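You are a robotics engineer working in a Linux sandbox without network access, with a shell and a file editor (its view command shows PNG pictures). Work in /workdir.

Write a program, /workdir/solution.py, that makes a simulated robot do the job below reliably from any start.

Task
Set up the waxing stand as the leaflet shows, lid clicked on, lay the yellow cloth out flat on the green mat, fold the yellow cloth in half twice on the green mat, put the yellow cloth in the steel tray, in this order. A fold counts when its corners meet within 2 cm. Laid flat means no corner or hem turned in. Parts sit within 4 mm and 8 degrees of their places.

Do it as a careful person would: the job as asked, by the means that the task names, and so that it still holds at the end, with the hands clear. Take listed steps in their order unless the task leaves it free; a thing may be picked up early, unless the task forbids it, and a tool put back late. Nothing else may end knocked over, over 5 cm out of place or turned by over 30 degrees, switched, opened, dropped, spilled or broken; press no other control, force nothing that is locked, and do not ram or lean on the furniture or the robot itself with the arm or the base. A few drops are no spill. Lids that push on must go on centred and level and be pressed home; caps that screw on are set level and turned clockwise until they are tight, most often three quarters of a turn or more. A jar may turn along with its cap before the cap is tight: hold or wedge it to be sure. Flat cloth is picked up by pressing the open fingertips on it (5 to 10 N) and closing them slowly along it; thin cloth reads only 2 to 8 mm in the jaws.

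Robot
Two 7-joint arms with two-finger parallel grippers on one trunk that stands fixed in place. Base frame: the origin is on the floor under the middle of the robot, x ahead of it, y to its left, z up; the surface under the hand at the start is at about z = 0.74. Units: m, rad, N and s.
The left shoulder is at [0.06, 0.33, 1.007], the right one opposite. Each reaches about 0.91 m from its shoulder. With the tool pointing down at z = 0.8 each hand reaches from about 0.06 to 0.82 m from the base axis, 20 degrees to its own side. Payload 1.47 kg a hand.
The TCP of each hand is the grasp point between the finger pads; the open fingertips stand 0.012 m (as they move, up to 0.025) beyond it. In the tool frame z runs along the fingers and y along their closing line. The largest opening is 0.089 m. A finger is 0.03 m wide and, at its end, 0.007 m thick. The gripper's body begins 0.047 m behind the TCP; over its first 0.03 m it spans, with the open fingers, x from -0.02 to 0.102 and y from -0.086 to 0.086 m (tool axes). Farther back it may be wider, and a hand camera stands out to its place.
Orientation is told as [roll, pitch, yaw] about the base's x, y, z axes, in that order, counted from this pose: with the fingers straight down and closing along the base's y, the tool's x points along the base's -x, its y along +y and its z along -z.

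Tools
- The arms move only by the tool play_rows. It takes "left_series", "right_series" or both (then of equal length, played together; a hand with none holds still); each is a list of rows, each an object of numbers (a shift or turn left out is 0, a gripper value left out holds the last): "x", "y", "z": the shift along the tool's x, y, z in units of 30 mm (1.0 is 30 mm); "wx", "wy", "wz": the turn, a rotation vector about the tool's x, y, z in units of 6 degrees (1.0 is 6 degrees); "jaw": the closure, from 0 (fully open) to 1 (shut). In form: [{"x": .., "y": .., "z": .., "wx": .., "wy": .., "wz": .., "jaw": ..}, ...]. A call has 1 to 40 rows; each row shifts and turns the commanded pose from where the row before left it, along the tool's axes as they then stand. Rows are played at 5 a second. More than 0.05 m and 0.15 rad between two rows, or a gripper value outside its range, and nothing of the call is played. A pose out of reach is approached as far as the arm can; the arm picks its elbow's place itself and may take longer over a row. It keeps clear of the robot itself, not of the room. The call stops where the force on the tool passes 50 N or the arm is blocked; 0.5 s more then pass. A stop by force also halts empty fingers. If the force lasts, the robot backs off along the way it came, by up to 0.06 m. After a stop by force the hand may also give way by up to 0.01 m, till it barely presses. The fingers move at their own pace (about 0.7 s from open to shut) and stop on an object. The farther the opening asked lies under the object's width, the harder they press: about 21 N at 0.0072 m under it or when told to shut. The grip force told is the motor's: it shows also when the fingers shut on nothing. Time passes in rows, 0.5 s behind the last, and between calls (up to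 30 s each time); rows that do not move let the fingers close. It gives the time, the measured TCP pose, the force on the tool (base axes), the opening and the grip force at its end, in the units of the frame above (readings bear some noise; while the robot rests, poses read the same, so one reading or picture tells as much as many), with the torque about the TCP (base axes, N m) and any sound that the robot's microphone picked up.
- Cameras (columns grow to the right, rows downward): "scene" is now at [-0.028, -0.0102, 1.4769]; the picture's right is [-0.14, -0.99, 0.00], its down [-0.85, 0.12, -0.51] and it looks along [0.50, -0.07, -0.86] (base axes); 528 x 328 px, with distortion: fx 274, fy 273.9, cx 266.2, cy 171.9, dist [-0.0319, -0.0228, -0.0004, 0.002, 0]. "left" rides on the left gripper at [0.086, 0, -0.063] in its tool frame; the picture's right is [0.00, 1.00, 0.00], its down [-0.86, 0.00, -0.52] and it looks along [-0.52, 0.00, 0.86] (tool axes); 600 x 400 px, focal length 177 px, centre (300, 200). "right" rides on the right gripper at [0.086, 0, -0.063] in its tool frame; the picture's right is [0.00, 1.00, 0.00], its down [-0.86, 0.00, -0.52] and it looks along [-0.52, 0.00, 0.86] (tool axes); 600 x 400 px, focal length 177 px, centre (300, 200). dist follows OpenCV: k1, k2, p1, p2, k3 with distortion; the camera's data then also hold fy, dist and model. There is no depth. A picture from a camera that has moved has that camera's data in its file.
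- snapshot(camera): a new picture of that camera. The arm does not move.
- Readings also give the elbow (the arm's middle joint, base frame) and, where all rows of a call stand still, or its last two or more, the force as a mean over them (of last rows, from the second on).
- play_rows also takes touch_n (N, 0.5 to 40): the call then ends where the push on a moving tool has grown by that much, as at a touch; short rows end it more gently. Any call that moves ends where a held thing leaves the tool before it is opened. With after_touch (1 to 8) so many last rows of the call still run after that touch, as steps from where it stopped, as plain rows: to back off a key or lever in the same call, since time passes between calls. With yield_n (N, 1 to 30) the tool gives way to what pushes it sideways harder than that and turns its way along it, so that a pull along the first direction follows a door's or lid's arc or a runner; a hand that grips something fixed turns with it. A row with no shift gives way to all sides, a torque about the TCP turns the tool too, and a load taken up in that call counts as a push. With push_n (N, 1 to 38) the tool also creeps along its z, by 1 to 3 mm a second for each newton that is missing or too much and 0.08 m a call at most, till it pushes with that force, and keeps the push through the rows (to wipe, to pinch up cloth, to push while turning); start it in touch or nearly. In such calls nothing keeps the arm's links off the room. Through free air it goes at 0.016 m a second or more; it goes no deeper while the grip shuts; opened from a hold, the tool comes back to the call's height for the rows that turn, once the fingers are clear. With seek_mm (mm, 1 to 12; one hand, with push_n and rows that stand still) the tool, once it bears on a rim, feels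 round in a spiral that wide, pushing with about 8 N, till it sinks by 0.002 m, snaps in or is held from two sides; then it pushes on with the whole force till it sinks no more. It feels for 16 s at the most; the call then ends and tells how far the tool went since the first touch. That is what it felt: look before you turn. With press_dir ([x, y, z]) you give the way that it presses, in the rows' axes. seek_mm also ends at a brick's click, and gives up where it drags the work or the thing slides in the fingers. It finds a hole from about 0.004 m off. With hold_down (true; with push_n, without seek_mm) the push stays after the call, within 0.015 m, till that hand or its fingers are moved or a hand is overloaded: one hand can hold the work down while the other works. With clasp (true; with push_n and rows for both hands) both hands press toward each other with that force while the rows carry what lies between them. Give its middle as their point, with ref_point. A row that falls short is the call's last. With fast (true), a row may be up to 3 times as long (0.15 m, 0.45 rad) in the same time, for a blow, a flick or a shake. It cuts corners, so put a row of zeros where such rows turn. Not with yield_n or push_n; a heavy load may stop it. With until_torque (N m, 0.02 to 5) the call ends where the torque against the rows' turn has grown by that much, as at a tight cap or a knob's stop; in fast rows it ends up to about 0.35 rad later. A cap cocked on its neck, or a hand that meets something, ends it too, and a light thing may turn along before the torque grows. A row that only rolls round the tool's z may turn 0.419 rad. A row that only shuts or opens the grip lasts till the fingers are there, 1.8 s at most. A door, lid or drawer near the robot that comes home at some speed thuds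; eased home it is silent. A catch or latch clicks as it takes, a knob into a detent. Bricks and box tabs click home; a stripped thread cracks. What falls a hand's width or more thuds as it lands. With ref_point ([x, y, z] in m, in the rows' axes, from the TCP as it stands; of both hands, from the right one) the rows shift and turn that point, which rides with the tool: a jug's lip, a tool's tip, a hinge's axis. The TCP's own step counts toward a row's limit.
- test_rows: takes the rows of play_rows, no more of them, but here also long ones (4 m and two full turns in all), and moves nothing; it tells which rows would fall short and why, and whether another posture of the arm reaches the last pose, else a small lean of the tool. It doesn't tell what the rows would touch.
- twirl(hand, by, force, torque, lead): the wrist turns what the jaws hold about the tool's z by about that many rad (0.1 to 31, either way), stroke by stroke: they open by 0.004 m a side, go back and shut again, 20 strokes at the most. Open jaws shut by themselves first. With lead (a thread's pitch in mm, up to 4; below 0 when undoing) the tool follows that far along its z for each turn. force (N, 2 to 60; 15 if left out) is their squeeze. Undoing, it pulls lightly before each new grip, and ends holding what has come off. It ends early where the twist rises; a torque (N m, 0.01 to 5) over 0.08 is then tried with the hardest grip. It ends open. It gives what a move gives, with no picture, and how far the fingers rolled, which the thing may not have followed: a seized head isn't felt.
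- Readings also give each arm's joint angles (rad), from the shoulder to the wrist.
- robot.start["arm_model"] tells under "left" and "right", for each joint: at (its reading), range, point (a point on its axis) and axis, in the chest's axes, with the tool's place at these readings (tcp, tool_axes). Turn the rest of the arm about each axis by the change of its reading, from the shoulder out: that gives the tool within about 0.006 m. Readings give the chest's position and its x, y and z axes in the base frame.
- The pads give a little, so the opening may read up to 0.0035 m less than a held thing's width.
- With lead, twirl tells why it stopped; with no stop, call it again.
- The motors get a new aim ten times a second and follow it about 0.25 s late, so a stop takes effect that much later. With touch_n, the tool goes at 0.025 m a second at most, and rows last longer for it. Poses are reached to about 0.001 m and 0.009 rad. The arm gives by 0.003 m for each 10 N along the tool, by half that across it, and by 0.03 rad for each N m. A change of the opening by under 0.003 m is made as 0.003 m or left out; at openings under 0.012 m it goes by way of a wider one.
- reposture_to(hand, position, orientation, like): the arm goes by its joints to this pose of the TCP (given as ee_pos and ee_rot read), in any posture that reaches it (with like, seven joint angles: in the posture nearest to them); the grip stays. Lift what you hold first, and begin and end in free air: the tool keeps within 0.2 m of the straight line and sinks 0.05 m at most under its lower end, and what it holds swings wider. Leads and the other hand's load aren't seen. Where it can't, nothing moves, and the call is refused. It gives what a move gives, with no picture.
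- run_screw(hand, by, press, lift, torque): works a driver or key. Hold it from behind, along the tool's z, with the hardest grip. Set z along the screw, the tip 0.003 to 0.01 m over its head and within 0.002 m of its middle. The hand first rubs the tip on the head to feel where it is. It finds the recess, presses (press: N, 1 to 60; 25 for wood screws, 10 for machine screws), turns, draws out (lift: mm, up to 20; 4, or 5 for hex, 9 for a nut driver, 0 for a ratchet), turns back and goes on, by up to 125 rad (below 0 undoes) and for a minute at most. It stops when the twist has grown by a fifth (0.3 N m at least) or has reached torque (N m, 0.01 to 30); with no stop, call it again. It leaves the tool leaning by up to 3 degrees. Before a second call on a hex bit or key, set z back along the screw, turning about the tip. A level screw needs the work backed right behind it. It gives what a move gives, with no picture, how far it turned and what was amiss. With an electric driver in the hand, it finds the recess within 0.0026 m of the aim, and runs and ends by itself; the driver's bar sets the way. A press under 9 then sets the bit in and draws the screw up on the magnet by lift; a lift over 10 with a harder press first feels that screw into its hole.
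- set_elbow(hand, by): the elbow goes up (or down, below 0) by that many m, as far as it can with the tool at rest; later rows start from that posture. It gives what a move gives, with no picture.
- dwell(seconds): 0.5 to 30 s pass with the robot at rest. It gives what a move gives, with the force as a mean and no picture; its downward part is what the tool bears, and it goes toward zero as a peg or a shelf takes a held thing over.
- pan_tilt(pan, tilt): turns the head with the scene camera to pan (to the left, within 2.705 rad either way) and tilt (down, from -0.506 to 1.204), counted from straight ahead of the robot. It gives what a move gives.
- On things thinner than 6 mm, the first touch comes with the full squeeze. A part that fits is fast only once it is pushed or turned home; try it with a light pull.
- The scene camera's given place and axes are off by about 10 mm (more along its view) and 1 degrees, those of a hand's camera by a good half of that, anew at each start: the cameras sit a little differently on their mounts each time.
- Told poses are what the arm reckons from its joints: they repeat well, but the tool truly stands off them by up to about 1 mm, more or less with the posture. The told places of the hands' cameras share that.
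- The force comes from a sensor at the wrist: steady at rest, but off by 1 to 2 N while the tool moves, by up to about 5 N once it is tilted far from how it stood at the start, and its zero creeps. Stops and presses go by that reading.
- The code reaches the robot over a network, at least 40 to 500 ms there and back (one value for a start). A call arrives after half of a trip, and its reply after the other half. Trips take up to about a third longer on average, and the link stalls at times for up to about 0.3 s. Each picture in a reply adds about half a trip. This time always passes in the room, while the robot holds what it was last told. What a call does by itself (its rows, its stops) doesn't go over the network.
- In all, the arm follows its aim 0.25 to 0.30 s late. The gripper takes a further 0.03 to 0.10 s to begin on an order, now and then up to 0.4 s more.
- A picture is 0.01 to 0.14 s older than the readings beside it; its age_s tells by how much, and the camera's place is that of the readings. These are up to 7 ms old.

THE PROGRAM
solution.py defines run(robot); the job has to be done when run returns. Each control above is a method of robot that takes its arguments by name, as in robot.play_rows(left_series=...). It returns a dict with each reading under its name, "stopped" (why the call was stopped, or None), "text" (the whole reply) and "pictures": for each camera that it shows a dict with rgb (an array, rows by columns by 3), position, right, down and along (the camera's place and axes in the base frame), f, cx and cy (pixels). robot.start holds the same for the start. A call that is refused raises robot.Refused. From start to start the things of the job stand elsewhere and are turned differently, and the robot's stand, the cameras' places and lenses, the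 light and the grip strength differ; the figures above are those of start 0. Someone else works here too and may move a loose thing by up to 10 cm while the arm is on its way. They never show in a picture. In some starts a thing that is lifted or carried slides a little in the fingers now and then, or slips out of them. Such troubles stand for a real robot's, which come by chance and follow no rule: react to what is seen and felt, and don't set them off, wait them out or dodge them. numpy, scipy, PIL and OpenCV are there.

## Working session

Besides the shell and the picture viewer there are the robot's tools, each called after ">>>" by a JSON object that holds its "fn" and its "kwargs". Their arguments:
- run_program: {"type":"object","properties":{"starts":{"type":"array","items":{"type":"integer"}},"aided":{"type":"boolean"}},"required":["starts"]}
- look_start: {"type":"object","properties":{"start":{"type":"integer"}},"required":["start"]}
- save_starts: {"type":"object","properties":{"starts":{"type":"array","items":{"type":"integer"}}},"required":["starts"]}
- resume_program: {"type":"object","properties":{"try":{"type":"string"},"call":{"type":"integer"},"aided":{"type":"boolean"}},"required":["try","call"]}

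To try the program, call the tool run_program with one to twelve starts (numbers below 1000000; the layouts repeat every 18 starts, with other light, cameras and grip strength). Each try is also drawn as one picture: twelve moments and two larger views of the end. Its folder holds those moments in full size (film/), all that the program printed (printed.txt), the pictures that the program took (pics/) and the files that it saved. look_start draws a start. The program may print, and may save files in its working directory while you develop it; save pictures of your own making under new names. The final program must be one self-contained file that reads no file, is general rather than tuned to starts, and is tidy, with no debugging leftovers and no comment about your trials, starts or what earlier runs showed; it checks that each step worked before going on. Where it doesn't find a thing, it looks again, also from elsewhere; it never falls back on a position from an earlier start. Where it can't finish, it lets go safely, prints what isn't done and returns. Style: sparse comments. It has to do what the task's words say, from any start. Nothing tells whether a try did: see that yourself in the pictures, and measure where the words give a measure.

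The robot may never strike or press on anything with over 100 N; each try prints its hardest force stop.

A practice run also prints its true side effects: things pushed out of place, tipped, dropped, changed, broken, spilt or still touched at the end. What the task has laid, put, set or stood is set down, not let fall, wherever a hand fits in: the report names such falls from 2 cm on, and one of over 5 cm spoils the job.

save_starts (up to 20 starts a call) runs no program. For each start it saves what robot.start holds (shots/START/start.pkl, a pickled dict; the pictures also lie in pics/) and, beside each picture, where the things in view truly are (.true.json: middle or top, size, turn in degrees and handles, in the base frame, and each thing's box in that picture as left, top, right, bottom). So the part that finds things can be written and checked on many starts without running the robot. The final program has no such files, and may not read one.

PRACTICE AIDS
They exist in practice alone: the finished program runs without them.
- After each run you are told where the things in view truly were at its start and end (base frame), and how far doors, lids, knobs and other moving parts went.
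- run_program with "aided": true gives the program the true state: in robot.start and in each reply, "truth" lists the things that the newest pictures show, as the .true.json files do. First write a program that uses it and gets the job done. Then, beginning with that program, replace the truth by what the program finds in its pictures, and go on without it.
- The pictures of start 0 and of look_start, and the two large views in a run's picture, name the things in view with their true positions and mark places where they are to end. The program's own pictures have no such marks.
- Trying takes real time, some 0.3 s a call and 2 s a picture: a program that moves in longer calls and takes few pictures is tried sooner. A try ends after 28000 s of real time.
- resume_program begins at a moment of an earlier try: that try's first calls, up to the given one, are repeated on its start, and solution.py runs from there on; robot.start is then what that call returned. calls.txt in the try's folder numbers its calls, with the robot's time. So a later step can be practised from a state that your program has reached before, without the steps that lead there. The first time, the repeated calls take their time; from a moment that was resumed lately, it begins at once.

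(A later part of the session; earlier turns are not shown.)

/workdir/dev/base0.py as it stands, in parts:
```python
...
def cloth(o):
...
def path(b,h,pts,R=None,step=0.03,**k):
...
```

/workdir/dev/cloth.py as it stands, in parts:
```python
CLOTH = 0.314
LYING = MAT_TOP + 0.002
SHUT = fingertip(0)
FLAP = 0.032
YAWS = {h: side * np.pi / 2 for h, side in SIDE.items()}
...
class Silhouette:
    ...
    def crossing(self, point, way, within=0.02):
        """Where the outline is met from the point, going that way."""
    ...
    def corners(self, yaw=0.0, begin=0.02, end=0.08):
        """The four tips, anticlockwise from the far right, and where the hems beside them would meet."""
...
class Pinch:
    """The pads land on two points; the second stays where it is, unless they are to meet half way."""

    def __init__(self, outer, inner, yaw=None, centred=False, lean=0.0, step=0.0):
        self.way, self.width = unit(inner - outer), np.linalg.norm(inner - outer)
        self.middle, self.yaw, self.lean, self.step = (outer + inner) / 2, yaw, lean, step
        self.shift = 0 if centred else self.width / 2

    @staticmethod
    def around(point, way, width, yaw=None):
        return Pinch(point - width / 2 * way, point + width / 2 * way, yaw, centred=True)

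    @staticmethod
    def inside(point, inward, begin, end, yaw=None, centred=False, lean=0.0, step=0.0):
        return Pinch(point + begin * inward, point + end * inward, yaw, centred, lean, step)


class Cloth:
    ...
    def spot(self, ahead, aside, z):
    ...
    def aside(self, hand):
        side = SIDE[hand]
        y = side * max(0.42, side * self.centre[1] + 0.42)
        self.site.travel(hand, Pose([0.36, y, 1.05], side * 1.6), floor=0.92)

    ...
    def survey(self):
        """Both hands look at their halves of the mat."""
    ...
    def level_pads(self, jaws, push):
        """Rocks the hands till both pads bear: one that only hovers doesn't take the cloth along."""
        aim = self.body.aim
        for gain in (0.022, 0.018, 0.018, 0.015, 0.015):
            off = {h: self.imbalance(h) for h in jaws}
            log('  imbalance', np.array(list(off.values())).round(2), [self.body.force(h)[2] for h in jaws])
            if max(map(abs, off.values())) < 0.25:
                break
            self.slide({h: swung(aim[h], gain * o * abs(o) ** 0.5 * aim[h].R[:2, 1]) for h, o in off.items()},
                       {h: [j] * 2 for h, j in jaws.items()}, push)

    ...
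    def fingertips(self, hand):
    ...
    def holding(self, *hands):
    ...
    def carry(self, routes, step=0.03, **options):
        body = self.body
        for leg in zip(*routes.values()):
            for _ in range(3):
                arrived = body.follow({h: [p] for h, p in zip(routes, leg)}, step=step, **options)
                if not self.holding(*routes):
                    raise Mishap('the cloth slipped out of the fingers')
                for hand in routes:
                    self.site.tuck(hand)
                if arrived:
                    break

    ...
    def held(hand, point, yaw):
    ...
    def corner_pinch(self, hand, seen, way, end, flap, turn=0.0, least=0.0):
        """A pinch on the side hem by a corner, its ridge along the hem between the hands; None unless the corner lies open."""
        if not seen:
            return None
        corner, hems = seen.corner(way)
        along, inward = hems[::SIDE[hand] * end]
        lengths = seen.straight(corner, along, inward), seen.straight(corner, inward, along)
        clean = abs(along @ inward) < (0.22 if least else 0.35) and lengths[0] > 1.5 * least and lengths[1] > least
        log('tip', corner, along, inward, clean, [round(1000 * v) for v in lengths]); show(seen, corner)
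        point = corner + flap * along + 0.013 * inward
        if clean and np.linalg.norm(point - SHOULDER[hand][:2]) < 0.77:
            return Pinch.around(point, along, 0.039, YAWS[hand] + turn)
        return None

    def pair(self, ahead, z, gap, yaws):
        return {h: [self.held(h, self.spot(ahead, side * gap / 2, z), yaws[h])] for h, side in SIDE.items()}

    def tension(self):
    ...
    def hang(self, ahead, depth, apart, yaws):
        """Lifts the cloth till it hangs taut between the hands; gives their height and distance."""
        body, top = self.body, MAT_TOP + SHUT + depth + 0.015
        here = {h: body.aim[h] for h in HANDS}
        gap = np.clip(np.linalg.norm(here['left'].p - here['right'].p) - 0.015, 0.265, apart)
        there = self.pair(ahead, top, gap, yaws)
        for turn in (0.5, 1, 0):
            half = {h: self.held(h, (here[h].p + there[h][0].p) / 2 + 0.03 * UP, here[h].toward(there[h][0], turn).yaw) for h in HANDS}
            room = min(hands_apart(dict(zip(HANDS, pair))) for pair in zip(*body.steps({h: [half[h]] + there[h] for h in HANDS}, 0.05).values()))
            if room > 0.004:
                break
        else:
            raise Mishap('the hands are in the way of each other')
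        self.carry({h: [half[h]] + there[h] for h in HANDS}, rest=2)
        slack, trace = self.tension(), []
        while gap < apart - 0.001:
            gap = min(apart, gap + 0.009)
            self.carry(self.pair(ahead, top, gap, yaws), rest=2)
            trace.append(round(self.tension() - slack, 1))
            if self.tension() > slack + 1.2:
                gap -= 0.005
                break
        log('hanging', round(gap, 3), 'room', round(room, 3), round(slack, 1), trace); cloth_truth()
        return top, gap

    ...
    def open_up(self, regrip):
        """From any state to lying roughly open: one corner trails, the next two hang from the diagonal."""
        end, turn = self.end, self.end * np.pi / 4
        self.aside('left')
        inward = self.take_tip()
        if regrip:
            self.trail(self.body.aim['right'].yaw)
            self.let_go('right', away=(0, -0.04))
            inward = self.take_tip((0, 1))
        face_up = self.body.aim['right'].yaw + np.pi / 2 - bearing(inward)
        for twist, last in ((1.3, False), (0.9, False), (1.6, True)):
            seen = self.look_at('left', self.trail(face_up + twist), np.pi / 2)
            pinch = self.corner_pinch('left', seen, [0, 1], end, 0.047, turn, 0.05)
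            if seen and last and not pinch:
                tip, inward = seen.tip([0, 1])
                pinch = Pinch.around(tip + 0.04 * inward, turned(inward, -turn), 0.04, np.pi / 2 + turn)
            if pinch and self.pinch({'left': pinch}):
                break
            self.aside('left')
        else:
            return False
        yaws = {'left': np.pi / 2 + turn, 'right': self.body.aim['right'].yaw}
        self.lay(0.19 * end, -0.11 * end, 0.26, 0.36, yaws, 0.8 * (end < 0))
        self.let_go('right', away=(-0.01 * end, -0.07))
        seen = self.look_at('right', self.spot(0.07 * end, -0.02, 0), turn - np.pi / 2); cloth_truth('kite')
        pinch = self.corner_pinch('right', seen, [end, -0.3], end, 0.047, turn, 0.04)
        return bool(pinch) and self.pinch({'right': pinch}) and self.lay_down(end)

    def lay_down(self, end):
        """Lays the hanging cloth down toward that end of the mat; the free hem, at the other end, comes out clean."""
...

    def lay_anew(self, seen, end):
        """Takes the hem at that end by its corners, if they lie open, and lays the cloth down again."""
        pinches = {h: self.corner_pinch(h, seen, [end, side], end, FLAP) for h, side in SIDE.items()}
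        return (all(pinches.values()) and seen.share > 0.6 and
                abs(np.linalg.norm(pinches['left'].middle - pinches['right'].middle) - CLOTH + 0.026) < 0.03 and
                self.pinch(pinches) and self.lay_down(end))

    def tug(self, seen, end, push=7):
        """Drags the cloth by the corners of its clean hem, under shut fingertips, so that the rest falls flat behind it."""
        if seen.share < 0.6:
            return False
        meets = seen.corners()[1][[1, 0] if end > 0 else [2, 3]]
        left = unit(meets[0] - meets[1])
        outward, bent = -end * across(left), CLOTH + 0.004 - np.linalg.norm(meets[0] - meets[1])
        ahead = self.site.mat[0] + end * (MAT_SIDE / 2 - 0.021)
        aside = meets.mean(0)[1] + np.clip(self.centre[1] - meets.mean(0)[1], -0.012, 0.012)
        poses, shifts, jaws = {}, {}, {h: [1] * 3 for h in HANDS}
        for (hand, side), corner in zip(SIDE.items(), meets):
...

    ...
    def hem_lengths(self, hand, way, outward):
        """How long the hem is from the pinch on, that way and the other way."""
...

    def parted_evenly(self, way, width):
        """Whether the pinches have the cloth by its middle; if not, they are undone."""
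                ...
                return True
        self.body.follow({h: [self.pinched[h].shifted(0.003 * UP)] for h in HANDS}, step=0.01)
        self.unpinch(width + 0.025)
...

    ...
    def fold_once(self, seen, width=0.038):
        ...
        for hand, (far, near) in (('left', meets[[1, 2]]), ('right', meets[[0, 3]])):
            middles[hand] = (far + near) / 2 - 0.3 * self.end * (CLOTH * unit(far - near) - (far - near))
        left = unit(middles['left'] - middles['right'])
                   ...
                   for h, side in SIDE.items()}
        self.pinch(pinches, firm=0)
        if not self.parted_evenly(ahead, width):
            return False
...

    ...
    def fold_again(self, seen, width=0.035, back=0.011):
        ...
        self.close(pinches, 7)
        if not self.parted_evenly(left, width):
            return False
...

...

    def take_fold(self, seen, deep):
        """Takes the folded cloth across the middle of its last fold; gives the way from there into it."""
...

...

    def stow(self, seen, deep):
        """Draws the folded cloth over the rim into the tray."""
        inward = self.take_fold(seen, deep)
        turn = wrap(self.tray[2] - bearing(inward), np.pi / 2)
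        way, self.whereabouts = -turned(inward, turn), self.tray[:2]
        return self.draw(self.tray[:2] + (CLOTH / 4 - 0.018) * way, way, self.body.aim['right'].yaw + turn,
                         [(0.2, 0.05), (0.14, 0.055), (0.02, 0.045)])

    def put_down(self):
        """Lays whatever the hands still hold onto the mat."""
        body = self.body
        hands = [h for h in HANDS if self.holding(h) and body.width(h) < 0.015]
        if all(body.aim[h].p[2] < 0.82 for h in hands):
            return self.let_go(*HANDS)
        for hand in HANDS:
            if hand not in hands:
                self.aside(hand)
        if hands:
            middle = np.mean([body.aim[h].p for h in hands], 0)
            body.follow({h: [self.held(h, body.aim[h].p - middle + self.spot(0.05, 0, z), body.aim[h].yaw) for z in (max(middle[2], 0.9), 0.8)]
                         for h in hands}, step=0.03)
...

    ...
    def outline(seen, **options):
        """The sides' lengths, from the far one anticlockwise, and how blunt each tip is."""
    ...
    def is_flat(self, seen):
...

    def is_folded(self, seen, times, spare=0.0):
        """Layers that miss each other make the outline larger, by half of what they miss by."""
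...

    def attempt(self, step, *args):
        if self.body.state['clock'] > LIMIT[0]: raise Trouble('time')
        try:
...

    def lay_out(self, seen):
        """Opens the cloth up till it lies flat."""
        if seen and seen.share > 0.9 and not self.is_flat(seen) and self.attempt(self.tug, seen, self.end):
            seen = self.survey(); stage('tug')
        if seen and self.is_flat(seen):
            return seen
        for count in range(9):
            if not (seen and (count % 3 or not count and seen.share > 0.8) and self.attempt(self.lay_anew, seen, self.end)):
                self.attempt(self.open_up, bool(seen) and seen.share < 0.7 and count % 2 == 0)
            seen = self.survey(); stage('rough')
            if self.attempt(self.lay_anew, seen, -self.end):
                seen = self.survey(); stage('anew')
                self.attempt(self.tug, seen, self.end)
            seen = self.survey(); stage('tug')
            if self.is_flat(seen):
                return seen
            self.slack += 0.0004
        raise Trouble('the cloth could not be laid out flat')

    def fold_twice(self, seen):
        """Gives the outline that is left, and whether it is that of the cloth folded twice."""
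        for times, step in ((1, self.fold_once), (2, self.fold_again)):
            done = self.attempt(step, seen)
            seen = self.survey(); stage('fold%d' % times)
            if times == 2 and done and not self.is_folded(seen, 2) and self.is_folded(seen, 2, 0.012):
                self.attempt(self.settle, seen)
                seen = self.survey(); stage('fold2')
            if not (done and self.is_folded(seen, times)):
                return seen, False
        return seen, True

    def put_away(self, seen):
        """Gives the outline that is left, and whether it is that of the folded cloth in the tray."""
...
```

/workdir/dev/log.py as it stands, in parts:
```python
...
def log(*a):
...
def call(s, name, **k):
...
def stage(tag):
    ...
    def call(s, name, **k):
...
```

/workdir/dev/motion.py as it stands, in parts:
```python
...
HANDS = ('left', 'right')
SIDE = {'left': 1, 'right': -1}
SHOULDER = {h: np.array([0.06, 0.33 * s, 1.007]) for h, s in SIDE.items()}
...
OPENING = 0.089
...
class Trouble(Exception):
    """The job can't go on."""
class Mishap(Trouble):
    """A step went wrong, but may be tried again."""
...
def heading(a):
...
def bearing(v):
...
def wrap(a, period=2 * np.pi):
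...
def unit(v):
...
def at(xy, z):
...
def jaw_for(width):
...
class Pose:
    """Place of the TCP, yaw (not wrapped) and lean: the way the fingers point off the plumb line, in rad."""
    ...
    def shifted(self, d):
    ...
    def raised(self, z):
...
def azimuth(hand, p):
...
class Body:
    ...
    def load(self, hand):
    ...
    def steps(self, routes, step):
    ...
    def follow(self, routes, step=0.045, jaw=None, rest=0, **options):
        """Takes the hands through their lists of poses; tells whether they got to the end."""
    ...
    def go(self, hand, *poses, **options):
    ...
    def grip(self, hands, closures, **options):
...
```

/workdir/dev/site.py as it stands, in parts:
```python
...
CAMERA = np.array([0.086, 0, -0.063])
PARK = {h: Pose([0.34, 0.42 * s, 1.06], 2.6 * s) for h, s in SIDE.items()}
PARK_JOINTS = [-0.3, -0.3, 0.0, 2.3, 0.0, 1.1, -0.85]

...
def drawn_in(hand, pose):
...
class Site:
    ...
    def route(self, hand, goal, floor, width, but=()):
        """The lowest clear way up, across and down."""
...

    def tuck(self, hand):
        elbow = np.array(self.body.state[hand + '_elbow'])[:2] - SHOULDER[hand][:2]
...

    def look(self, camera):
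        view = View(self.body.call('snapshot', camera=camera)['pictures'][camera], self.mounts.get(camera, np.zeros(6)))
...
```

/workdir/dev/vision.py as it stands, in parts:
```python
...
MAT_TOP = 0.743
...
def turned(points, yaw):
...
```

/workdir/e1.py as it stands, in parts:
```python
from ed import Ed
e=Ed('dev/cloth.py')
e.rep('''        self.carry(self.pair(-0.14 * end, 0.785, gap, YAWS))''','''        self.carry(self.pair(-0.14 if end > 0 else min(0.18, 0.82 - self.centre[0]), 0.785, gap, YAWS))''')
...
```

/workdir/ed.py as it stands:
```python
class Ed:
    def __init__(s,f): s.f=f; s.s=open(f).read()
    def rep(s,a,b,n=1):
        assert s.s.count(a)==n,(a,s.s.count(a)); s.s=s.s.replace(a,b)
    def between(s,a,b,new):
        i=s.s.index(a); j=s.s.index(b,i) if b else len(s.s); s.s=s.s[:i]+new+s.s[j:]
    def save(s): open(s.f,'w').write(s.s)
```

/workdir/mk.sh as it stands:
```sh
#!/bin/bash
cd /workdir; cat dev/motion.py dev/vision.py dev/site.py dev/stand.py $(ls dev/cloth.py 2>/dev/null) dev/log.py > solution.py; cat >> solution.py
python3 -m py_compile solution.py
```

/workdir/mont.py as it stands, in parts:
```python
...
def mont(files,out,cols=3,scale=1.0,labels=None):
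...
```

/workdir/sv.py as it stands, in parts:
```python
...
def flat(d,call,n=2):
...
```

View /workdir/v/a.png

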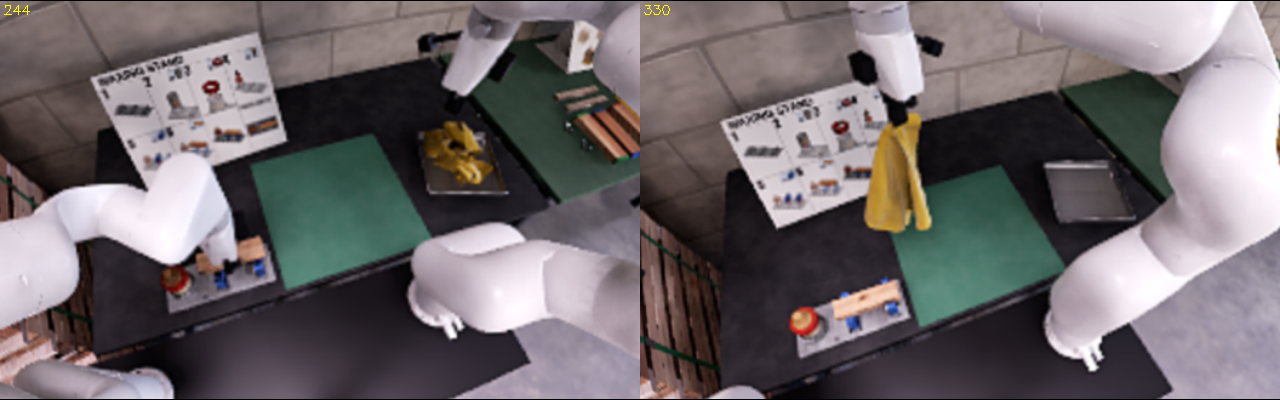

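```bash
cd /workdir; awk '$1>186 && $1<204 || $1>280 && $1<300' runs/112_start121/log.txt | cut -c1-330; awk '$1>420 && $1<440' runs/115_start13/log.txt | cut -c1-200; python3 - <<'E'
import sys,glob; sys.path.insert(0,'/workdir')
from mont import mont
import cv2,json
d='/workdir/runs/120_start139/pics/'
fs=[d+'000_scene.png',d+'000_left.png']+sorted(glob.glob(d+'0[12]*_left.png'))[:7]
for f in fs: print(f[-12:],json.load(open(f[:-4]+'.json'))['position'])
mont([cv2.resize(cv2.imread(f),(600,400)) for f in fs],'/workdir/v/a.png',3,0.8,[f[-12:] for f in fs])
E
```

```text
 186.4 #110    >> play_rows ['heard: thud', 'stopped in row 9 (left hand): the held thing left the tool; the commanded pose is now the measured one']
 186.4 #111    TRUE LOST first rest rel tcp [  29.6   -2.  -107.7] rel seat [148.8   0.3] z [0.74, 0.794] tilt 0 yaw 77
 200.8 #118    elbow left 0.13 play_rows
 200.8 #118    >> play_rows ['the left forearm leant on something, up to 21 N', 'stopped in row 19 (left hand): the arm was blocked (forearm on something outside); the commanded pose is now the measured one']
 202.3 #119    >> set_elbow ['the left forearm leant on something, up to 15 N']
 283.0 #168 touch billet -0.0001
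 289.5 #172 seen billet [ 0.0002  0.0018 -3.1409]
 289.5 #172    TRUE set billet rel tcp [  86.3    0.7 -149.1] rel seat [0.8 0.3] z [0.788, 0.812] tilt 0 yaw 0
 293.4 #173    elbow left 0.19 play_rows
 293.4 #173    >> play_rows ['the left forearm leant on something, up to 55 N', 'hardest press of base, trunk or arm so far: 43 N', 'stopped in row 12 (left hand): the arm was blocked; the commanded pose is now the measured one']
 295.0 #174    >> set_elbow ['hardest press of base, trunk or arm so far: 43 N']
 297.2 #175    >> play_rows ['hardest press of base, trunk or arm so far: 43 N']
 428.0 #218 survey 0.288 True blunt [ 5.  3. 15.  8.] sides [155. 145. 177. 151.]
 428.0 #218    TRUE  [[0.376, -0.146, 0.748], [0.392, -0.122, 0.744], [0.369, -0.15, 0.75], [0.368, -0.162, 0.744]] open 0.28 top 0.761 d01 12 23 30 02 13 [29, 37, 13, 18, 8, 47]
 428.0 #218    TRUE  [[0.376, -0.146, 0.748], [0.392, -0.122, 0.744], [0.369, -0.15, 0.75], [0.368, -0.162, 0.744]] open 0.28 top 0.761 d01 12 23 30 02 13 [29, 37, 13, 18, 8, 47]
 428.0 #218 STAGE fold2 open 0.28 [29, 37, 13, 18, 8, 47] xy [29, 36, 12, 18, 8, 47] z [4, 0, 6, 0] top 17
 428.0 #218 STAGE over [ 5. -4. 27. -2.] 0.288
 432.4 #219    elbow left 0.11 play_rows
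 432.4 #219    >> play_rows ['the left forearm leant on something, up to 15 N']
 436.5 #222 closeup [ 0.3849 -0.121 ]
00_scene.png [-0.0309, -0.0222, 1.4769]
000_left.png [0.3028, -0.0513, 1.145]
012_left.png [0.4453, -0.241, 0.9404]
016_left.png [0.2954, -0.2923, 0.9909]
018_left.png [0.3959, -0.2414, 0.9911]
021_left.png [0.2955, -0.0922, 1.0408]
023_left.png [0.5063, 0.0148, 1.0511]
026_left.png [0.5073, 0.2144, 1.0506]
029_left.png [0.3572, 0.1744, 1.0511]
```

View /workdir/v/a.png

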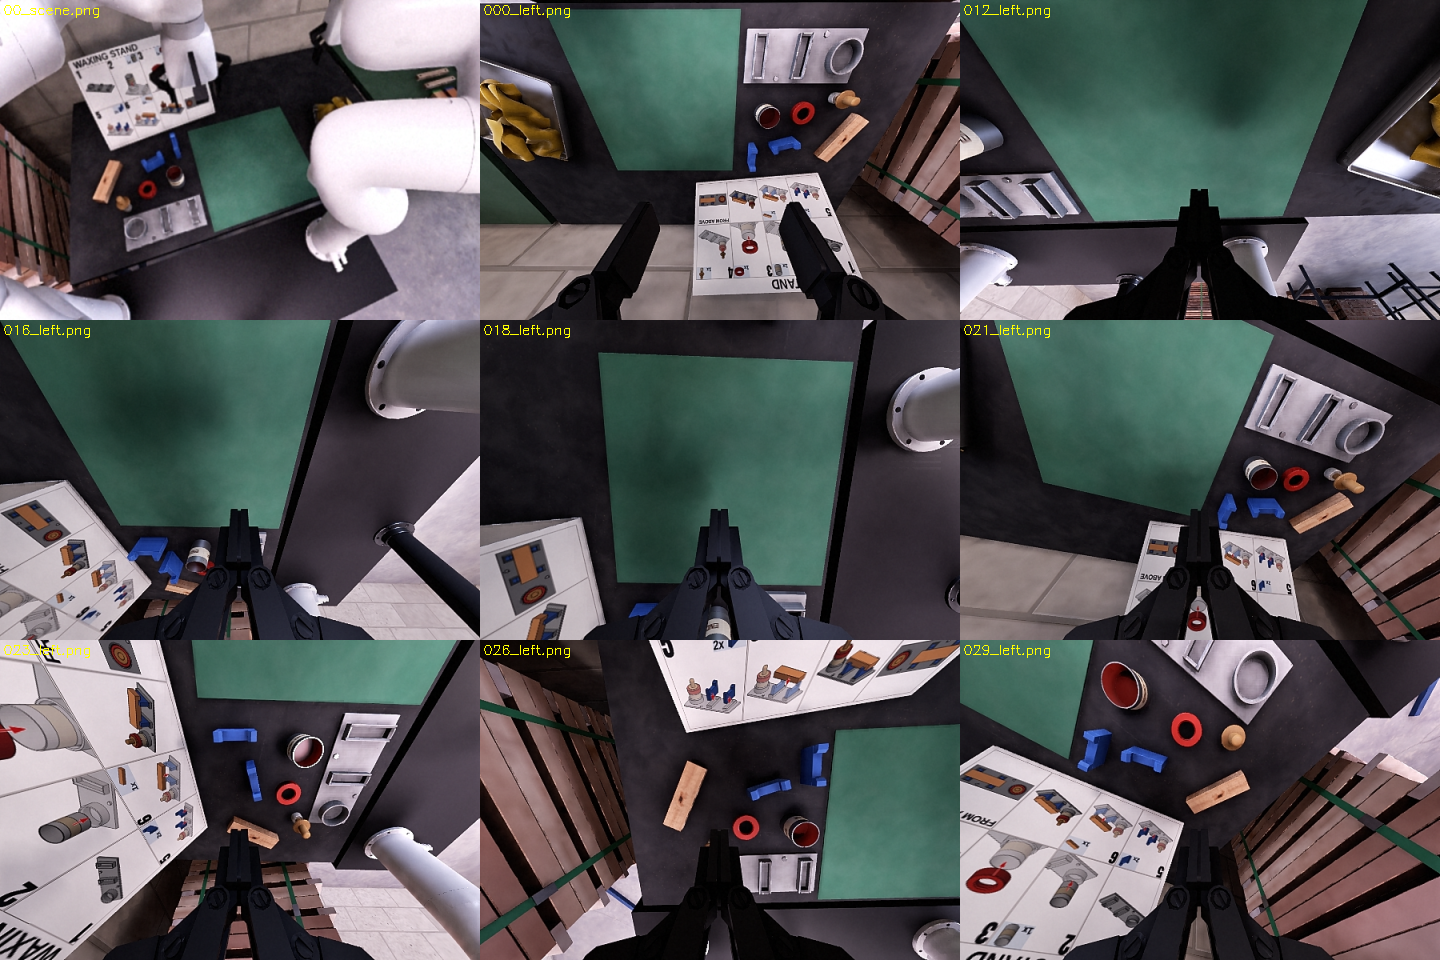

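```bash
cd /workdir; python3 f3.py 120; awk '/ fold 2 /{on=1} on' runs/120_start127/log.txt | grep -v "elbow\|zero" | sed 's/d01 12 23 30 02 13//' | cut -c1-200 | head -50; awk '/ fold 2 /{on=1} on' runs/120_start131/log.txt | grep -v "elbow\|zero" | sed 's/d01 12 23 30 02 13//' | cut -c1-200 | head -24
```

```text
120_start127 [] ] right 0.1 
   before ( -1, 159,  2) ( -2, 159,  1) ( -1,-159,  2) (  3,-159,  1)
        [0.0024, 0.0019]   left [147 146]   right [132 152]
   fold2  (  4, 144,  1) (-11, 134,  1) (  4,-138,  2) (  4,-139,  1) max 283 
120_start129 [] ] right 0.1 
   before (  3, 158,  3) (  3, 158,  1) ( -2,-158,  2) ( -5,-158,  1)
        [0.0032, 0.0017]   left [154 143]   right [150 158]
   hang   (  4,  12, 30) ( -1,  10, 24) (  0, -11, 32) ( -2, -10, 22)
   down   ( -1,   2,  6) ( -3,   5,  2) (  2,  -8,  0) (  2,   2,  1)
   fold2  ( -1,   2,  6) ( -3,   5,  2) (  2,  -8,  0) (  2,   2,  1) max 14  [5. 9. 5. 4.] 0.27

   fold2  ( -1,   0,  5) ( -2,   3,  2) (  1,  -6,  1) (  1,   2,  1) max 10  [11.  7. 12. -0.] 0.265
   tray   (  0,   0,  7) ( -2,  -1,  3) (  1,   0,  2) (  0,   1,  3) max 5  [-1.  3. -0. -1.] 0.25
120_start131 [] ] right 0.1 
   before ( -2, 159,  3) ( -4, 158,  2) (  2,-159,  2) (  4,-159,  1)
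        [0.0027, 0.0019]   left [152 145]   right [139 154]
   hang   (  7,   8, 29) (-15,  23, 38) (  4, -16, 32) (  5, -14, 18)
   down   (  8,   5,  7) (-18,  -4,  3) ( -1, -10,  1) ( 12,   8,  3)
   fold2  (  8,   3,  7) (-19,  -7,  3) ( -1,  -7,  1) ( 13,  10,  5) max 36  [ 7. 22. -5.  5.] 0.277

   fold2  (  6,  -3,  7) (-18, -10,  3) ( -1,  -2,  1) ( 14,  15,  4) max 41  [ 7. 20. -0. -1.] 0.28
120_start134 [] ] right 0.1 
   before (  2, 159,  3) (  1, 159,  1) (  0,-158,  2) ( -3,-159,  1)
        [0.0036, 0.0021]   left [147 146]   right [151 158]
   hang   (  6,  14, 27) (  2,  14, 22) ( -2, -16, 30) ( -5, -13, 22)
   down   (  4,   4,  6) (  2,   5,  1) ( -3,  -9,  1) ( -2,   0,  1)
   fold2  (  5,   4,  6) (  2,   5,  2) ( -4,  -9,  1) ( -3,   0,  1) max 16  [4. 7. 6. 3.] 0.264
120_start135 [] ] right 0.1 
   before ( -3, 158,  2) ( -3, 159,  1) (  4,-158,  2) (  2,-158,  1)
        [0.0029, 0.002]   left [147 143]   right [150 153]
   hang   (  3,  16, 28) (  0,  16, 20) (  4, -13, 30) ( -5, -19, 22)
   down   (  2,   2,  4) ( -1,   5,  3) (  2,  -8,  1) ( -3,   2,  3)
   fold2  (  2,   2,  4) ( -1,   5,  3) (  2,  -8,  1) ( -2,   2,  3) max 14  [ 3. 10.  7.  4.] 0.272

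   fold2  (-20, -29,  1) (  6,  17,  4) (  8,  -1,  0) (  5,  13,  4) max 53  [10. -2. 18.  1.] 0.289
120_start136 [] ] right 0.1 
   before ( -2, 157,  2) ( -1, 160,  1) ( -2,-159,  1) (  4,-159,  1)
        [0.0027, 0.0016]   left [149 146]   right [149 158]
   hang   (  2,   8, 24) ( -1,   9, 17) (  1, -13, 24) ( -1,  -4, 17)
   down   (  0,   1,  4) ( -2,   5,  3) (  0,  -8,  1) (  2,   2,  1)
   fold2  (  0,   1,  4) ( -2,   5,  3) (  0,  -8,  1) (  2,   2,  1) max 13  [8. 6. 6. 5.] 0.267
   tray   ( -1,  -4,  6) ( -1,   5,  5) ( -1,  -3,  2) (  3,   3,  3) max 9  [-6. -3.  0. -7.] 0.238
120_start137 [] ] left 0.1 
   before (  2, 160,  3) (  3, 158,  1) ( -3,-158,  5) ( -2,-160,  1)
        [0.0036, 0.0021]   left [148 144]   right [142 142]
   hang   (  6,  10, 29) (  2,   9, 23) ( -2, -13, 28) ( -6,  -7, 22)
   down   ( -3,   2,  4) ( -5,   5,  3) (  2,  -9,  1) (  6,   3,  1)
   fold2  ( -2,   1,  4) ( -4,   6,  3) (  1, -10,  1) (  5,   3,  1) max 16  [12.  8.  6.  6.] 0.272

   fold2  (  2,  -4,  5) ( -2,   4,  5) ( -3,  -6,  1) (  3,   4,  4) max 12  [ 2.  3. 14.  1.] 0.261
120_start138 [] ] right 0.1 
   before ( -2, 159,  2) ( -2, 159,  1) (  0,-160,  2) (  3,-159,  1)
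        [0.0032, 0.0016]   left [147 146]   right [143 150]
   hang   (  5,   6, 24) ( -5,   8, 17) (  3,  -8, 22) ( -2,  -6, 16)
   down   (  0,   0,  4) ( -3,   4,  3) (  2,  -7,  1) (  2,   3,  2)
   fold2  (  0,   0,  4) ( -4,   4,  3) (  2,  -7,  1) (  2,   3,  2) max 13  [5. 4. 6. 4.] 0.263
   tray   (  4,  -6,  5) ( -3,   3,  5) (  1,  -2,  2) (  0,   5,  4) max 11  [-5. -2.  3. -9.] 0.245
120_start141 [] ] left 0.1 
   before (  0, 159,  2) ( -1, 158,  1) ( -1,-158,  1) (  1,-159,  1)
        [0.0035, 0.0019]   left [144 145]   right [141 147]
   hang   ( -2,   9, 29) (  1,   2, 21) (  1,  -5, 26) ( -1,  -5, 20)
   down   ( -3,  -1,  2) ( -5,   4,  1) (  2,  -7,  1) (  5,   3,  1)
   fold2  ( -2,  -1,  2) ( -3,   4,  1) (  2,  -6,  1) (  5,   4,  1) max 11  [3. 9. 7. 0.] 0.264
   tray   ( -2, -10,  5) (  1,   6,  2) ( -1,  -1,  2) (  2,   5,  2) max 16  [-0. -0.  7. -5.] 0.245
 543.5 #306 fold 2 [0.4419 0.0353] [0.5998 0.0362] right 0.1 0.014298753110687373
 554.0 #310   imbalance [0.51] [(5.7)]
 555.4 #311   imbalance [-0.2] [(5.6)]
 568.9 #317   imbalance [-0.13] [(5.5)]
 568.9 #318 STAGE rocked open 0.51 [311, 4, 318, 7, 313, 316] xy [311, 4, 318, 7, 313, 316] z [2, 1, 0, 0] top 11
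 568.9 #318   leans [([0.3999, 0.0077]), ([-0.092 , -0.0026])]
 571.1 #319   imbalance [-1.   -0.16] [(6.2), (5.3)]
 572.5 #320   imbalance [ 0.24 -0.22] [(7.4), (8.5)]
 576.7 #321 pinched [(([0.454 , 0.0392, 0.7722]), ([ 0.4 , -0.01]), 0.0029), (([0.5838, 0.0376, 0.7703]), ([-0.09, -0.  ]), 0.0043)]
 577.9 #322 lifted [0.0024, 0.0019]
 577.9 #322    TRUE  [[0.442, -0.104, 0.746], [0.439, 0.166, 0.745], [0.43, 0.165, 0.744], [0.443, -0.108, 0.744]] open 0.45 top 0.771  [270, 9, 273, 5, 269, 274]
 577.9 #323   lengths left [147. 146.]
 577.9 #323    TRUE  [[0.442, -0.104, 0.746], [0.439, 0.166, 0.745], [0.43, 0.165, 0.744], [0.443, -0.108, 0.744]] open 0.45 top 0.771  [270, 9, 273, 5, 269, 274]
 577.9 #324   lengths right [132. 152.]
 577.9 #324    TRUE  [[0.442, -0.104, 0.746], [0.439, 0.166, 0.745], [0.43, 0.165, 0.744], [0.443, -0.108, 0.744]] open 0.45 top 0.771  [270, 9, 273, 5, 269, 274]
 583.8 #327   imbalance [ 0.18 -0.3 ] [(7.0), (8.1)]
 585.2 #328   imbalance [ 0.17 -0.05] [(7.1), (7.8)]
 597.6 #329   imbalance [ 0.24 -0.46] [(7.5), (7.0)]
 599.1 #330   imbalance [ 0.11 -0.67] [(7.0), (6.2)]
 600.5 #331   imbalance [0.16 0.04] [(7.0), (6.1)]
 601.5 #332 STAGE missed fold_again
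 613.2 #338 survey 0.456 True blunt [ 7.  2. 11.  4.] sides [287. 157. 271. 155.]
 613.2 #338    TRUE  [[0.444, -0.107, 0.745], [0.444, 0.175, 0.744], [0.43, 0.165, 0.744], [0.444, -0.108, 0.744]] open 0.45 top 0.767  [282, 17, 273, 1, 272, 283]
 613.2 #338    TRUE  [[0.444, -0.107, 0.745], [0.444, 0.175, 0.744], [0.43, 0.165, 0.744], [0.444, -0.108, 0.744]] open 0.45 top 0.767  [282, 17, 273, 1, 272, 283]
 613.2 #338 STAGE fold2 open 0.45 [282, 17, 273, 1, 272, 283] xy [282, 17, 273, 1, 272, 283] z [1, 0, 0, 0] top 23
 619.9 #342 heap [ 0.5498 -0.3229  0.4212] [ 0.5974 -0.1015] [-0.701   0.7132] [ 0.5672 -0.0708] 0.10928822029292905 True
 632.0 #346   imbalance [0.4] [(9.0)]
 633.4 #347   imbalance [0.45] [(8.9)]
 634.9 #348   imbalance [0.04] [(8.3)]
 640.1 #349 pinched [(([ 0.5701, -0.0685,  0.769 ]), ([-0.,  0.]), 0.0019)]
 641.3 #350 lifted [0.0019]
 641.3 #350    TRUE  [[0.472, -0.12, 0.744], [0.444, 0.175, 0.744], [0.43, 0.165, 0.744], [0.444, -0.107, 0.744]] open 0.46 top 0.771  [296, 17, 272, 31, 288, 282]
 641.3 #350 trail -4.72 -4.72
 656.0 #357 trailed
 656.0 #357    TRUE  [[0.453, -0.316, 0.745], [0.469, -0.044, 0.744], [0.443, -0.026, 0.763], [0.532, -0.192, 0.748]] open 0.32 top 0.828  [272, 37, 189, 147, 291, 161]
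 668.6 #367 heap [ 0.5498 -0.3229  0.4212] [ 0.4599 -0.0133] [ 0.4402 -0.8979] [ 0.4788 -0.0519] 0.1723781547181502 True
 677.5 #371   imbalance [0.08] [(9.1)]
 680.5 #372 pinched [(([ 0.4823, -0.0504,  0.7701]), ([ 0.01, -0.  ]), 0.0089)]
 683.0 #374 lifted [0.0041]
 683.0 #374    TRUE  [[0.436, -0.295, 0.745], [0.481, -0.049, 0.749], [0.462, -0.029, 0.767], [0.53, -0.201, 0.743]] open 0.3 top 0.786  [250, 33, 187, 133, 268, 160]
 683.0 #374 trail -5.05 -1.07
 704.2 #381 trailed
 704.2 #381    TRUE  [[0.51, -0.031, 0.744], [0.535, -0.299, 0.796], [0.547, -0.316, 0.82], [0.592, -0.091, 0.744]] open 0.34 top 0.838  [274, 32, 242, 102, 297, 222]
 709.1 #384 tip [ 0.4965 -0.0314] [ 0.603  -0.7977] [-0.9904 -0.1382] False [8, 84]
 713.1 #385 trail -1.07 -1.47
 730.0 #392 trailed
 730.0 #392    TRUE  [[0.521, -0.022, 0.744], [0.532, -0.307, 0.79], [0.542, -0.325, 0.821], [0.599, -0.095, 0.744]] open 0.34 top 0.837  [289, 37, 249, 107, 313, 227]
 733.9 #394 tip [ 0.5206 -0.0198] [ 0.1576 -0.9875] [-0.9909 -0.1348] False [56, 108]
 737.9 #395 trail -1.47 -0.77
 754.9 #402 trailed
 618.8 #303 fold 2 [0.4178 0.0351] [0.5757 0.0371] right 0.1 0.014313409649480927
 630.5 #307   imbalance [-0.02] [(7.9)]
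 645.0 #313   imbalance [-0.63] [(6.8)]
 646.6 #314   imbalance [0.79] [(4.8)]
 648.2 #315   imbalance [-0.28] [(6.1)]
 649.8 #316   imbalance [-0.35] [(6.2)]
 651.4 #317   imbalance [-0.37] [(5.9)]
 652.9 #319 STAGE rocked open 0.51 [311, 5, 318, 7, 313, 316] xy [311, 4, 318, 6, 313, 316] z [2, 2, 1, 0] top 11
 652.9 #319   leans [([0.399 , 0.0048]), ([-0.098 ,  0.0017])]
 655.5 #320   imbalance [-0.22  0.44] [(7.1), (6.1)]
 657.1 #321   imbalance [-0.39 -0.27] [(6.9), (7.8)]
 658.7 #322   imbalance [ 0.43 -0.14] [(6.8), (7.8)]
 660.3 #323   imbalance [ 0.58 -0.17] [(7.0), (7.8)]
 661.9 #324   imbalance [-0.72  0.09] [(6.4), (6.3)]
 672.5 #326 pinched [(([0.4294, 0.0367, 0.7715]), ([ 0.4, -0. ]), 0.0035), (([0.5602, 0.0382, 0.7706]), ([-0.1 ,  0.01]), 0.0035)]
 673.9 #327 lifted [0.0027, 0.0019]
 673.9 #327    TRUE  [[0.424, -0.106, 0.745], [0.416, 0.167, 0.746], [0.403, 0.165, 0.746], [0.422, -0.11, 0.744]] open 0.45 top 0.77  [273, 13, 276, 5, 272, 277]
 673.9 #328   lengths left [152. 145.]
 673.9 #328    TRUE  [[0.424, -0.106, 0.745], [0.416, 0.167, 0.746], [0.403, 0.165, 0.746], [0.422, -0.11, 0.744]] open 0.45 top 0.771  [273, 13, 276, 5, 272, 277]
 673.9 #329   lengths right [139. 154.]
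 673.9 #329    TRUE  [[0.424, -0.106, 0.745], [0.416, 0.167, 0.746], [0.403, 0.165, 0.746], [0.422, -0.11, 0.744]] open 0.45 top 0.771  [273, 13, 276, 5, 272, 277]
 680.4 #332    TRUE hang [[0.425, 0.168, 0.775], [0.428, 0.192, 0.772], [0.407, 0.207, 0.781], [0.426, 0.17, 0.761]] open 0.09 top 0.929  [24, 27, 46, 14, 43, 25]
 686.1 #336    TRUE down [[0.419, 0.091, 0.744], [0.428, 0.106, 0.75], [0.402, 0.097, 0.746], [0.432, 0.109, 0.746]] open 0.25 top 0.774  [18, 28, 32, 22, 18, 6]
 699.2 #342 survey 0.277 True blunt [ 4. 15. 10.  6.] sides [146. 176. 143. 160.]
```

```bash
cd /workdir; cp dev/cloth.py dev/cloth_v17.py; cp dev/site.py dev/site_v1.py; cat > /tmp/e2.py <<'E'
from ed import Ed
e=Ed('dev/site.py')
e.rep('''PARK = {h: Pose([0.34, 0.42 * s, 1.06], 2.6 * s) for h, s in SIDE.items()}
''','')
e.between('    def tuck(self','    def look(self','''    def table_end(self, hand):
        """How far the table goes on to that side of the shoulder; tall things may stand beyond it."""
        return 0.1 if self.mat is None else SIDE[hand] * (self.mat[1] - SHOULDER[hand][1]) + 0.6

    def berth(self, hand):
        return Pose([0.35, SIDE[hand] * min(0.42, 0.2 + self.table_end(hand)), 1.06], 2.6 * SIDE[hand])

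    def tuck(self, hand, most=0.07):
        elbow = np.array(self.body.state[hand + '_elbow'])[:2] - SHOULDER[hand][:2]
        if abs(elbow @ heading(azimuth(hand, self.body.aim[hand].p) + np.pi / 2)) > most:
            self.body.call('set_elbow', hand=hand, by=0.2)

    def unwind(self, hand):
        """Takes an empty arm whose wrist has flipped over back to its usual posture."""
        body, pose = self.body, self.berth(hand)
        if body.state[hand + '_joint angles'][5] < 0:
            log('STAGE unwind', hand, np.round(body.state[hand + '_joint angles'], 2))
            body.go(hand, drawn_in(hand, body.aim[hand].raised(pose.p[2])))
            body.call('reposture_to', hand=hand, position=pose.p.tolist(), like=PARK_JOINTS,
                      orientation=[0.0, 0.0, pose.yaw])
            body.aim[hand] = body.pose(hand)

    def travel(self, hand, goal, floor=0.86, jaw=None, but=(), step=0.045):
        """Takes the hand to the goal; where there is little room for the elbow, in short legs."""
        body = self.body
        width = body.width(hand) if jaw is None else max(body.width(hand), OPENING * (1 - jaw))
        self.tuck(hand)
        track = body.steps({hand: self.route(hand, goal, floor, width, but)}, step)[hand][1:]
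        while self.table_end(hand) < 0.19 and len(track) > 9:
            if not body.go(hand, *track[:6], jaw=jaw):
                return False
            self.tuck(hand, 0.04)
            del track[:6]
        arrived = body.go(hand, *track, jaw=jaw, rest=2)
        self.tuck(hand)
        return arrived

    def park(self, *hands):
        for hand in hands:
            self.travel(hand, self.berth(hand), floor=0.95)

''')
e.save()

e=Ed('dev/cloth.py')
e.rep('''        y = side * max(0.42, side * self.centre[1] + 0.42)
        self.site.travel(hand, Pose([0.36, y, 1.05], side * 1.6), floor=0.92)''','''        self.site.travel(hand, Pose([0.36, self.centre[1] + side * 0.44, 1.05], side * 1.6), floor=0.92)''')
e.rep("for gain in (0.022, 0.018, 0.018, 0.015, 0.015):","for gain in (0.022, 0.018, 0.016, 0.014) + (0.012,) * 5:")
e.rep('''                    raise Mishap('the cloth slipped out of the fingers')
''','''                    raise Mishap('the cloth slipped out of the fingers')
                if len(routes) == 2 and self.tension() > 6:
                    raise Mishap('there is too little cloth between the hands')
''')
e.rep('''    def pair(self, ahead''','''    @staticmethod
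    def tip_pinch(hand, seen, way, end, turn=0.0):
        """The like for a corner that doesn't lie open."""
        tip, inward = seen.tip(way)
        return Pinch.around(tip + 0.04 * inward, turned(inward, -SIDE[hand] * end * np.pi / 4), 0.04, YAWS[hand] + turn)

    def pair(self, ahead''')
e.rep('''        here = {h: body.aim[h] for h in HANDS}
        gap = np.clip(np.linalg.norm(here['left'].p - here['right'].p) - 0.015, 0.265, apart)
''','''        between = (body.aim['left'].p - body.aim['right'].p)[:2]
        if np.linalg.norm(between) < 0.245:
            spread = (0.255 * unit(between) - between) / 2
            self.carry({h: [self.held(h, body.aim[h].p + at(side * spread, 0.015), body.aim[h].yaw)] for h, side in SIDE.items()})
        here = {h: body.aim[h] for h in HANDS}
        gap = np.clip(np.linalg.norm(here['left'].p - here['right'].p) - 0.015, 0.25, apart)
''')
e.rep('''            if seen and last and not pinch:
                tip, inward = seen.tip([0, 1])
                pinch = Pinch.around(tip + 0.04 * inward, turned(inward, -turn), 0.04, np.pi / 2 + turn)
''','''            if seen and last and not pinch:
                pinch = self.tip_pinch('left', seen, [0, 1], end, turn)
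''')
e.rep('''        pinch = self.corner_pinch('right', seen, [end, -0.3], end, 0.047, turn, 0.04)
        return bool(pinch) and self.pinch({'right': pinch}) and self.lay_down(end)
''','''        if not seen:
            return False
        pinch = self.corner_pinch('right', seen, [end, -0.3], end, 0.047, turn, 0.04)
        return self.pinch({'right': pinch or self.tip_pinch('right', seen, [end, -0.3], end, turn)}) and self.lay_down(end)
''')
e.between('    def lay_anew(self','    def tug(self','''    def lay_anew(self, seen, end, strict=True):
        """Takes the hem at that end by its corners and lays the cloth down again."""
        if seen.share < (0.6 if strict else 0.42):
            return False
        pinches = {h: self.corner_pinch(h, seen, [end, side], end, FLAP) for h, side in SIDE.items()}
        if not (all if strict else any)(pinches.values()):
            return False
        pinches = {h: p or self.tip_pinch(h, seen, [end, SIDE[h]], end) for h, p in pinches.items()}
        apart = np.linalg.norm(pinches['left'].middle - pinches['right'].middle)
        return (0.258 if strict else 0.225) < apart < CLOTH and self.pinch(pinches) and self.lay_down(end)

''')
e.between('    def parted_evenly(self','        self.body.follow({h: [self.pinched','''    def parted_evenly(self, way, width, near=None):
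        """Whether the pinches have the cloth by its middle; if not, they are undone."""
        if self.holding(*HANDS):
            outward = unit(self.fingertips('left') - self.fingertips('right'))
            lengths = {h: self.hem_lengths(h, way, side * outward) for h, side in SIDE.items()}
            if not any(abs(a - b) > (0.0135 if h == near else 0.019) + self.slack or a + b < CLOTH - width - 0.016 - self.slack
                       for h, (a, b) in lengths.items()):
                return True
''')
e.rep("middles[hand] = (far + near) / 2 - 0.3 * self.end * (CLOTH * unit(far - near) - (far - near))",
      "lacking = CLOTH + 0.008 - np.linalg.norm(far - near)\n            middles[hand] = (far + near) / 2 - (0.3 * self.end * lacking + 0.001) * unit(far - near)")
e.rep('''        self.pinch(pinches, firm=0)
''','''        self.pinch(pinches, firm=0.001)
''')
e.rep("if not self.parted_evenly(left, width):","if not self.parted_evenly(left, width, near):")
e.between('    def take_fold(self','    def put_down(self','''    def stow(self, seen, deep):
        """Takes the folded cloth across the middle of its last fold and draws it over the rim into the tray."""
        body, meets = self.body, seen.corners(begin=0.015, end=0.07)[1]
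        fold, hem = (meets[0] + meets[3]) / 2, (meets[1] + meets[2]) / 2
        inward = unit(hem - fold)
        pinch = Pinch.inside(seen.crossing(fold, -inward), inward, -0.012, deep, -np.pi, step=0.004)
        log('stow', fold, hem)
        if not self.pinch({'right': pinch}, push=7, top=LYING + 0.004, firm=0):
            return False
        turn = wrap(self.tray[2] - bearing(inward), np.pi / 2)
        way, yaw, self.whereabouts = -turned(inward, turn), body.aim['right'].yaw + turn, self.tray[:2]
        for back, z in ((0.2, 0.05), (0.14, 0.055), (0.02, 0.045), (0, 0.012)):
            point = at(self.tray[:2] + (CLOTH / 4 - 0.018 - back) * way, MAT_TOP + SHUT + z)
            self.carry({'right': [self.held('right', point, yaw)]}, step=0.015)
        body.grip(['right'], [jaw_for(0.02)])
        body.go('right', drawn_in('right', body.aim['right'].shifted(at(0.005 * way, 0.06))), step=0.012)
        return True

''')
e.rep("body.follow({h: [self.held(h, body.aim[h].p - middle + self.spot(0.05, 0, z), body.aim[h].yaw) for z in (max(middle[2], 0.9), 0.8)]",
      "body.follow({h: [self.held(h, 0.96 * (body.aim[h].p - middle) + self.spot(0.05, 0, z), body.aim[h].yaw) for z in (max(middle[2], 0.9), 0.8)]")
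e.between('    def is_folded(self','    def attempt(self','''    def is_folded(self, seen, times):
        """Layers that miss each other make the outline larger, by half of what they miss by."""
        if not seen:
            return False
        over = self.outline(seen, begin=0.015, end=0.07)[0] - [CLOTH / times, CLOTH / 2] * 2
        log('STAGE over', (over * 1000).round(), round(seen.share, 3))
        return -0.015 < over.min() and over.max() < 0.014 + self.slack and seen.share < (0.532, 0.275)[times - 1] + 2 * self.slack

''')
e.between('    def lay_out(self','    def put_away(self','''    def lay_out(self, seen):
        """Opens the cloth up till it lies flat."""
        end = self.end
        if seen and seen.share > 0.9 and not self.is_flat(seen) and self.attempt(self.tug, seen, end):
            seen = self.survey(); stage('tug')
        elif seen and 0.42 < seen.share < 0.56 and self.attempt(self.lay_anew, seen, -1, False):
            seen = self.survey(); stage('unfolded')
        for count in range(9):
            if seen and self.is_flat(seen):
                return seen
            if not (seen and seen.share > 0.6 and count % 4 < 3 and
                    any(self.attempt(self.lay_anew, seen, e, strict) for e, strict in ((end, True), (-end, False), (end, False)))):
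                self.attempt(self.open_up, bool(seen) and seen.share < 0.7 and count % 2 == 0)
            seen = self.survey(); stage('rough')
            if self.attempt(self.lay_anew, seen, -end):
                seen = self.survey(); stage('anew')
                self.attempt(self.tug, seen, end)
                seen = self.survey(); stage('tug')
            self.slack += 0.0003 * bool(count)
        raise Trouble('the cloth could not be laid out flat')

    def fold_twice(self, seen):
        """Gives the outline that is left, and whether it is that of the cloth folded twice."""
        for times, step in ((1, self.fold_once), (2, self.fold_again)):
            done = self.attempt(step, seen)
            seen = self.survey(); stage('fold%d' % times)
            if not (done and self.is_folded(seen, times)):
                return seen, False
        return seen, True

''')
e.save()
E
python3 /tmp/e2.py; grep -n "PARK\b" dev/{site,stand,cloth,log}.py; grep -n "travel(" dev/{site,stand,cloth}.py | grep -v "def " | cut -c1-170
```

```text
dev/site.py:119:            self.travel(hand, self.berth(hand), floor=0.95)
dev/site.py:148:        self.travel(hand, self.viewpoint(hand, point, yaw, lean, behind), jaw=jaw)
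dev/stand.py:199:        if not site.travel(hand, above, floor=0.85, jaw=jaw_for(gap), but=[part.name]):
dev/stand.py:241:        arrived = self.holding(width) and site.travel(self.hand, put.shifted((part.entry + 0.018) * UP), floor, step=0.02)
dev/stand.py:267:        self.site.travel(self.hand, pose.shifted(0.025 * UP), jaw=jaw_for(0.036), but=['pot', 'lid'])
dev/stand.py:282:        self.site.travel(hand, take.shifted(0.035 * UP), floor=body.aim[hand].p[2] + 0.02, step=0.02)
dev/stand.py:319:            if site.travel(hand, low.shifted(0.03 * UP), jaw=0) and self.lower(low, 6) < 0.003 and self.clasp(OPENING, 0.07):
dev/cloth.py:136:        self.site.travel(hand, Pose([0.36, self.centre[1] + side * 0.44, 1.05], side * 1.6), floor=0.92)
dev/cloth.py:167:            if not site.travel(hand, poses[hand], floor, jaw.get(hand) if isinstance(jaw, dict) else jaw):
dev/cloth.py:168:                site.travel(hand, poses[hand], floor + 0.05)
```

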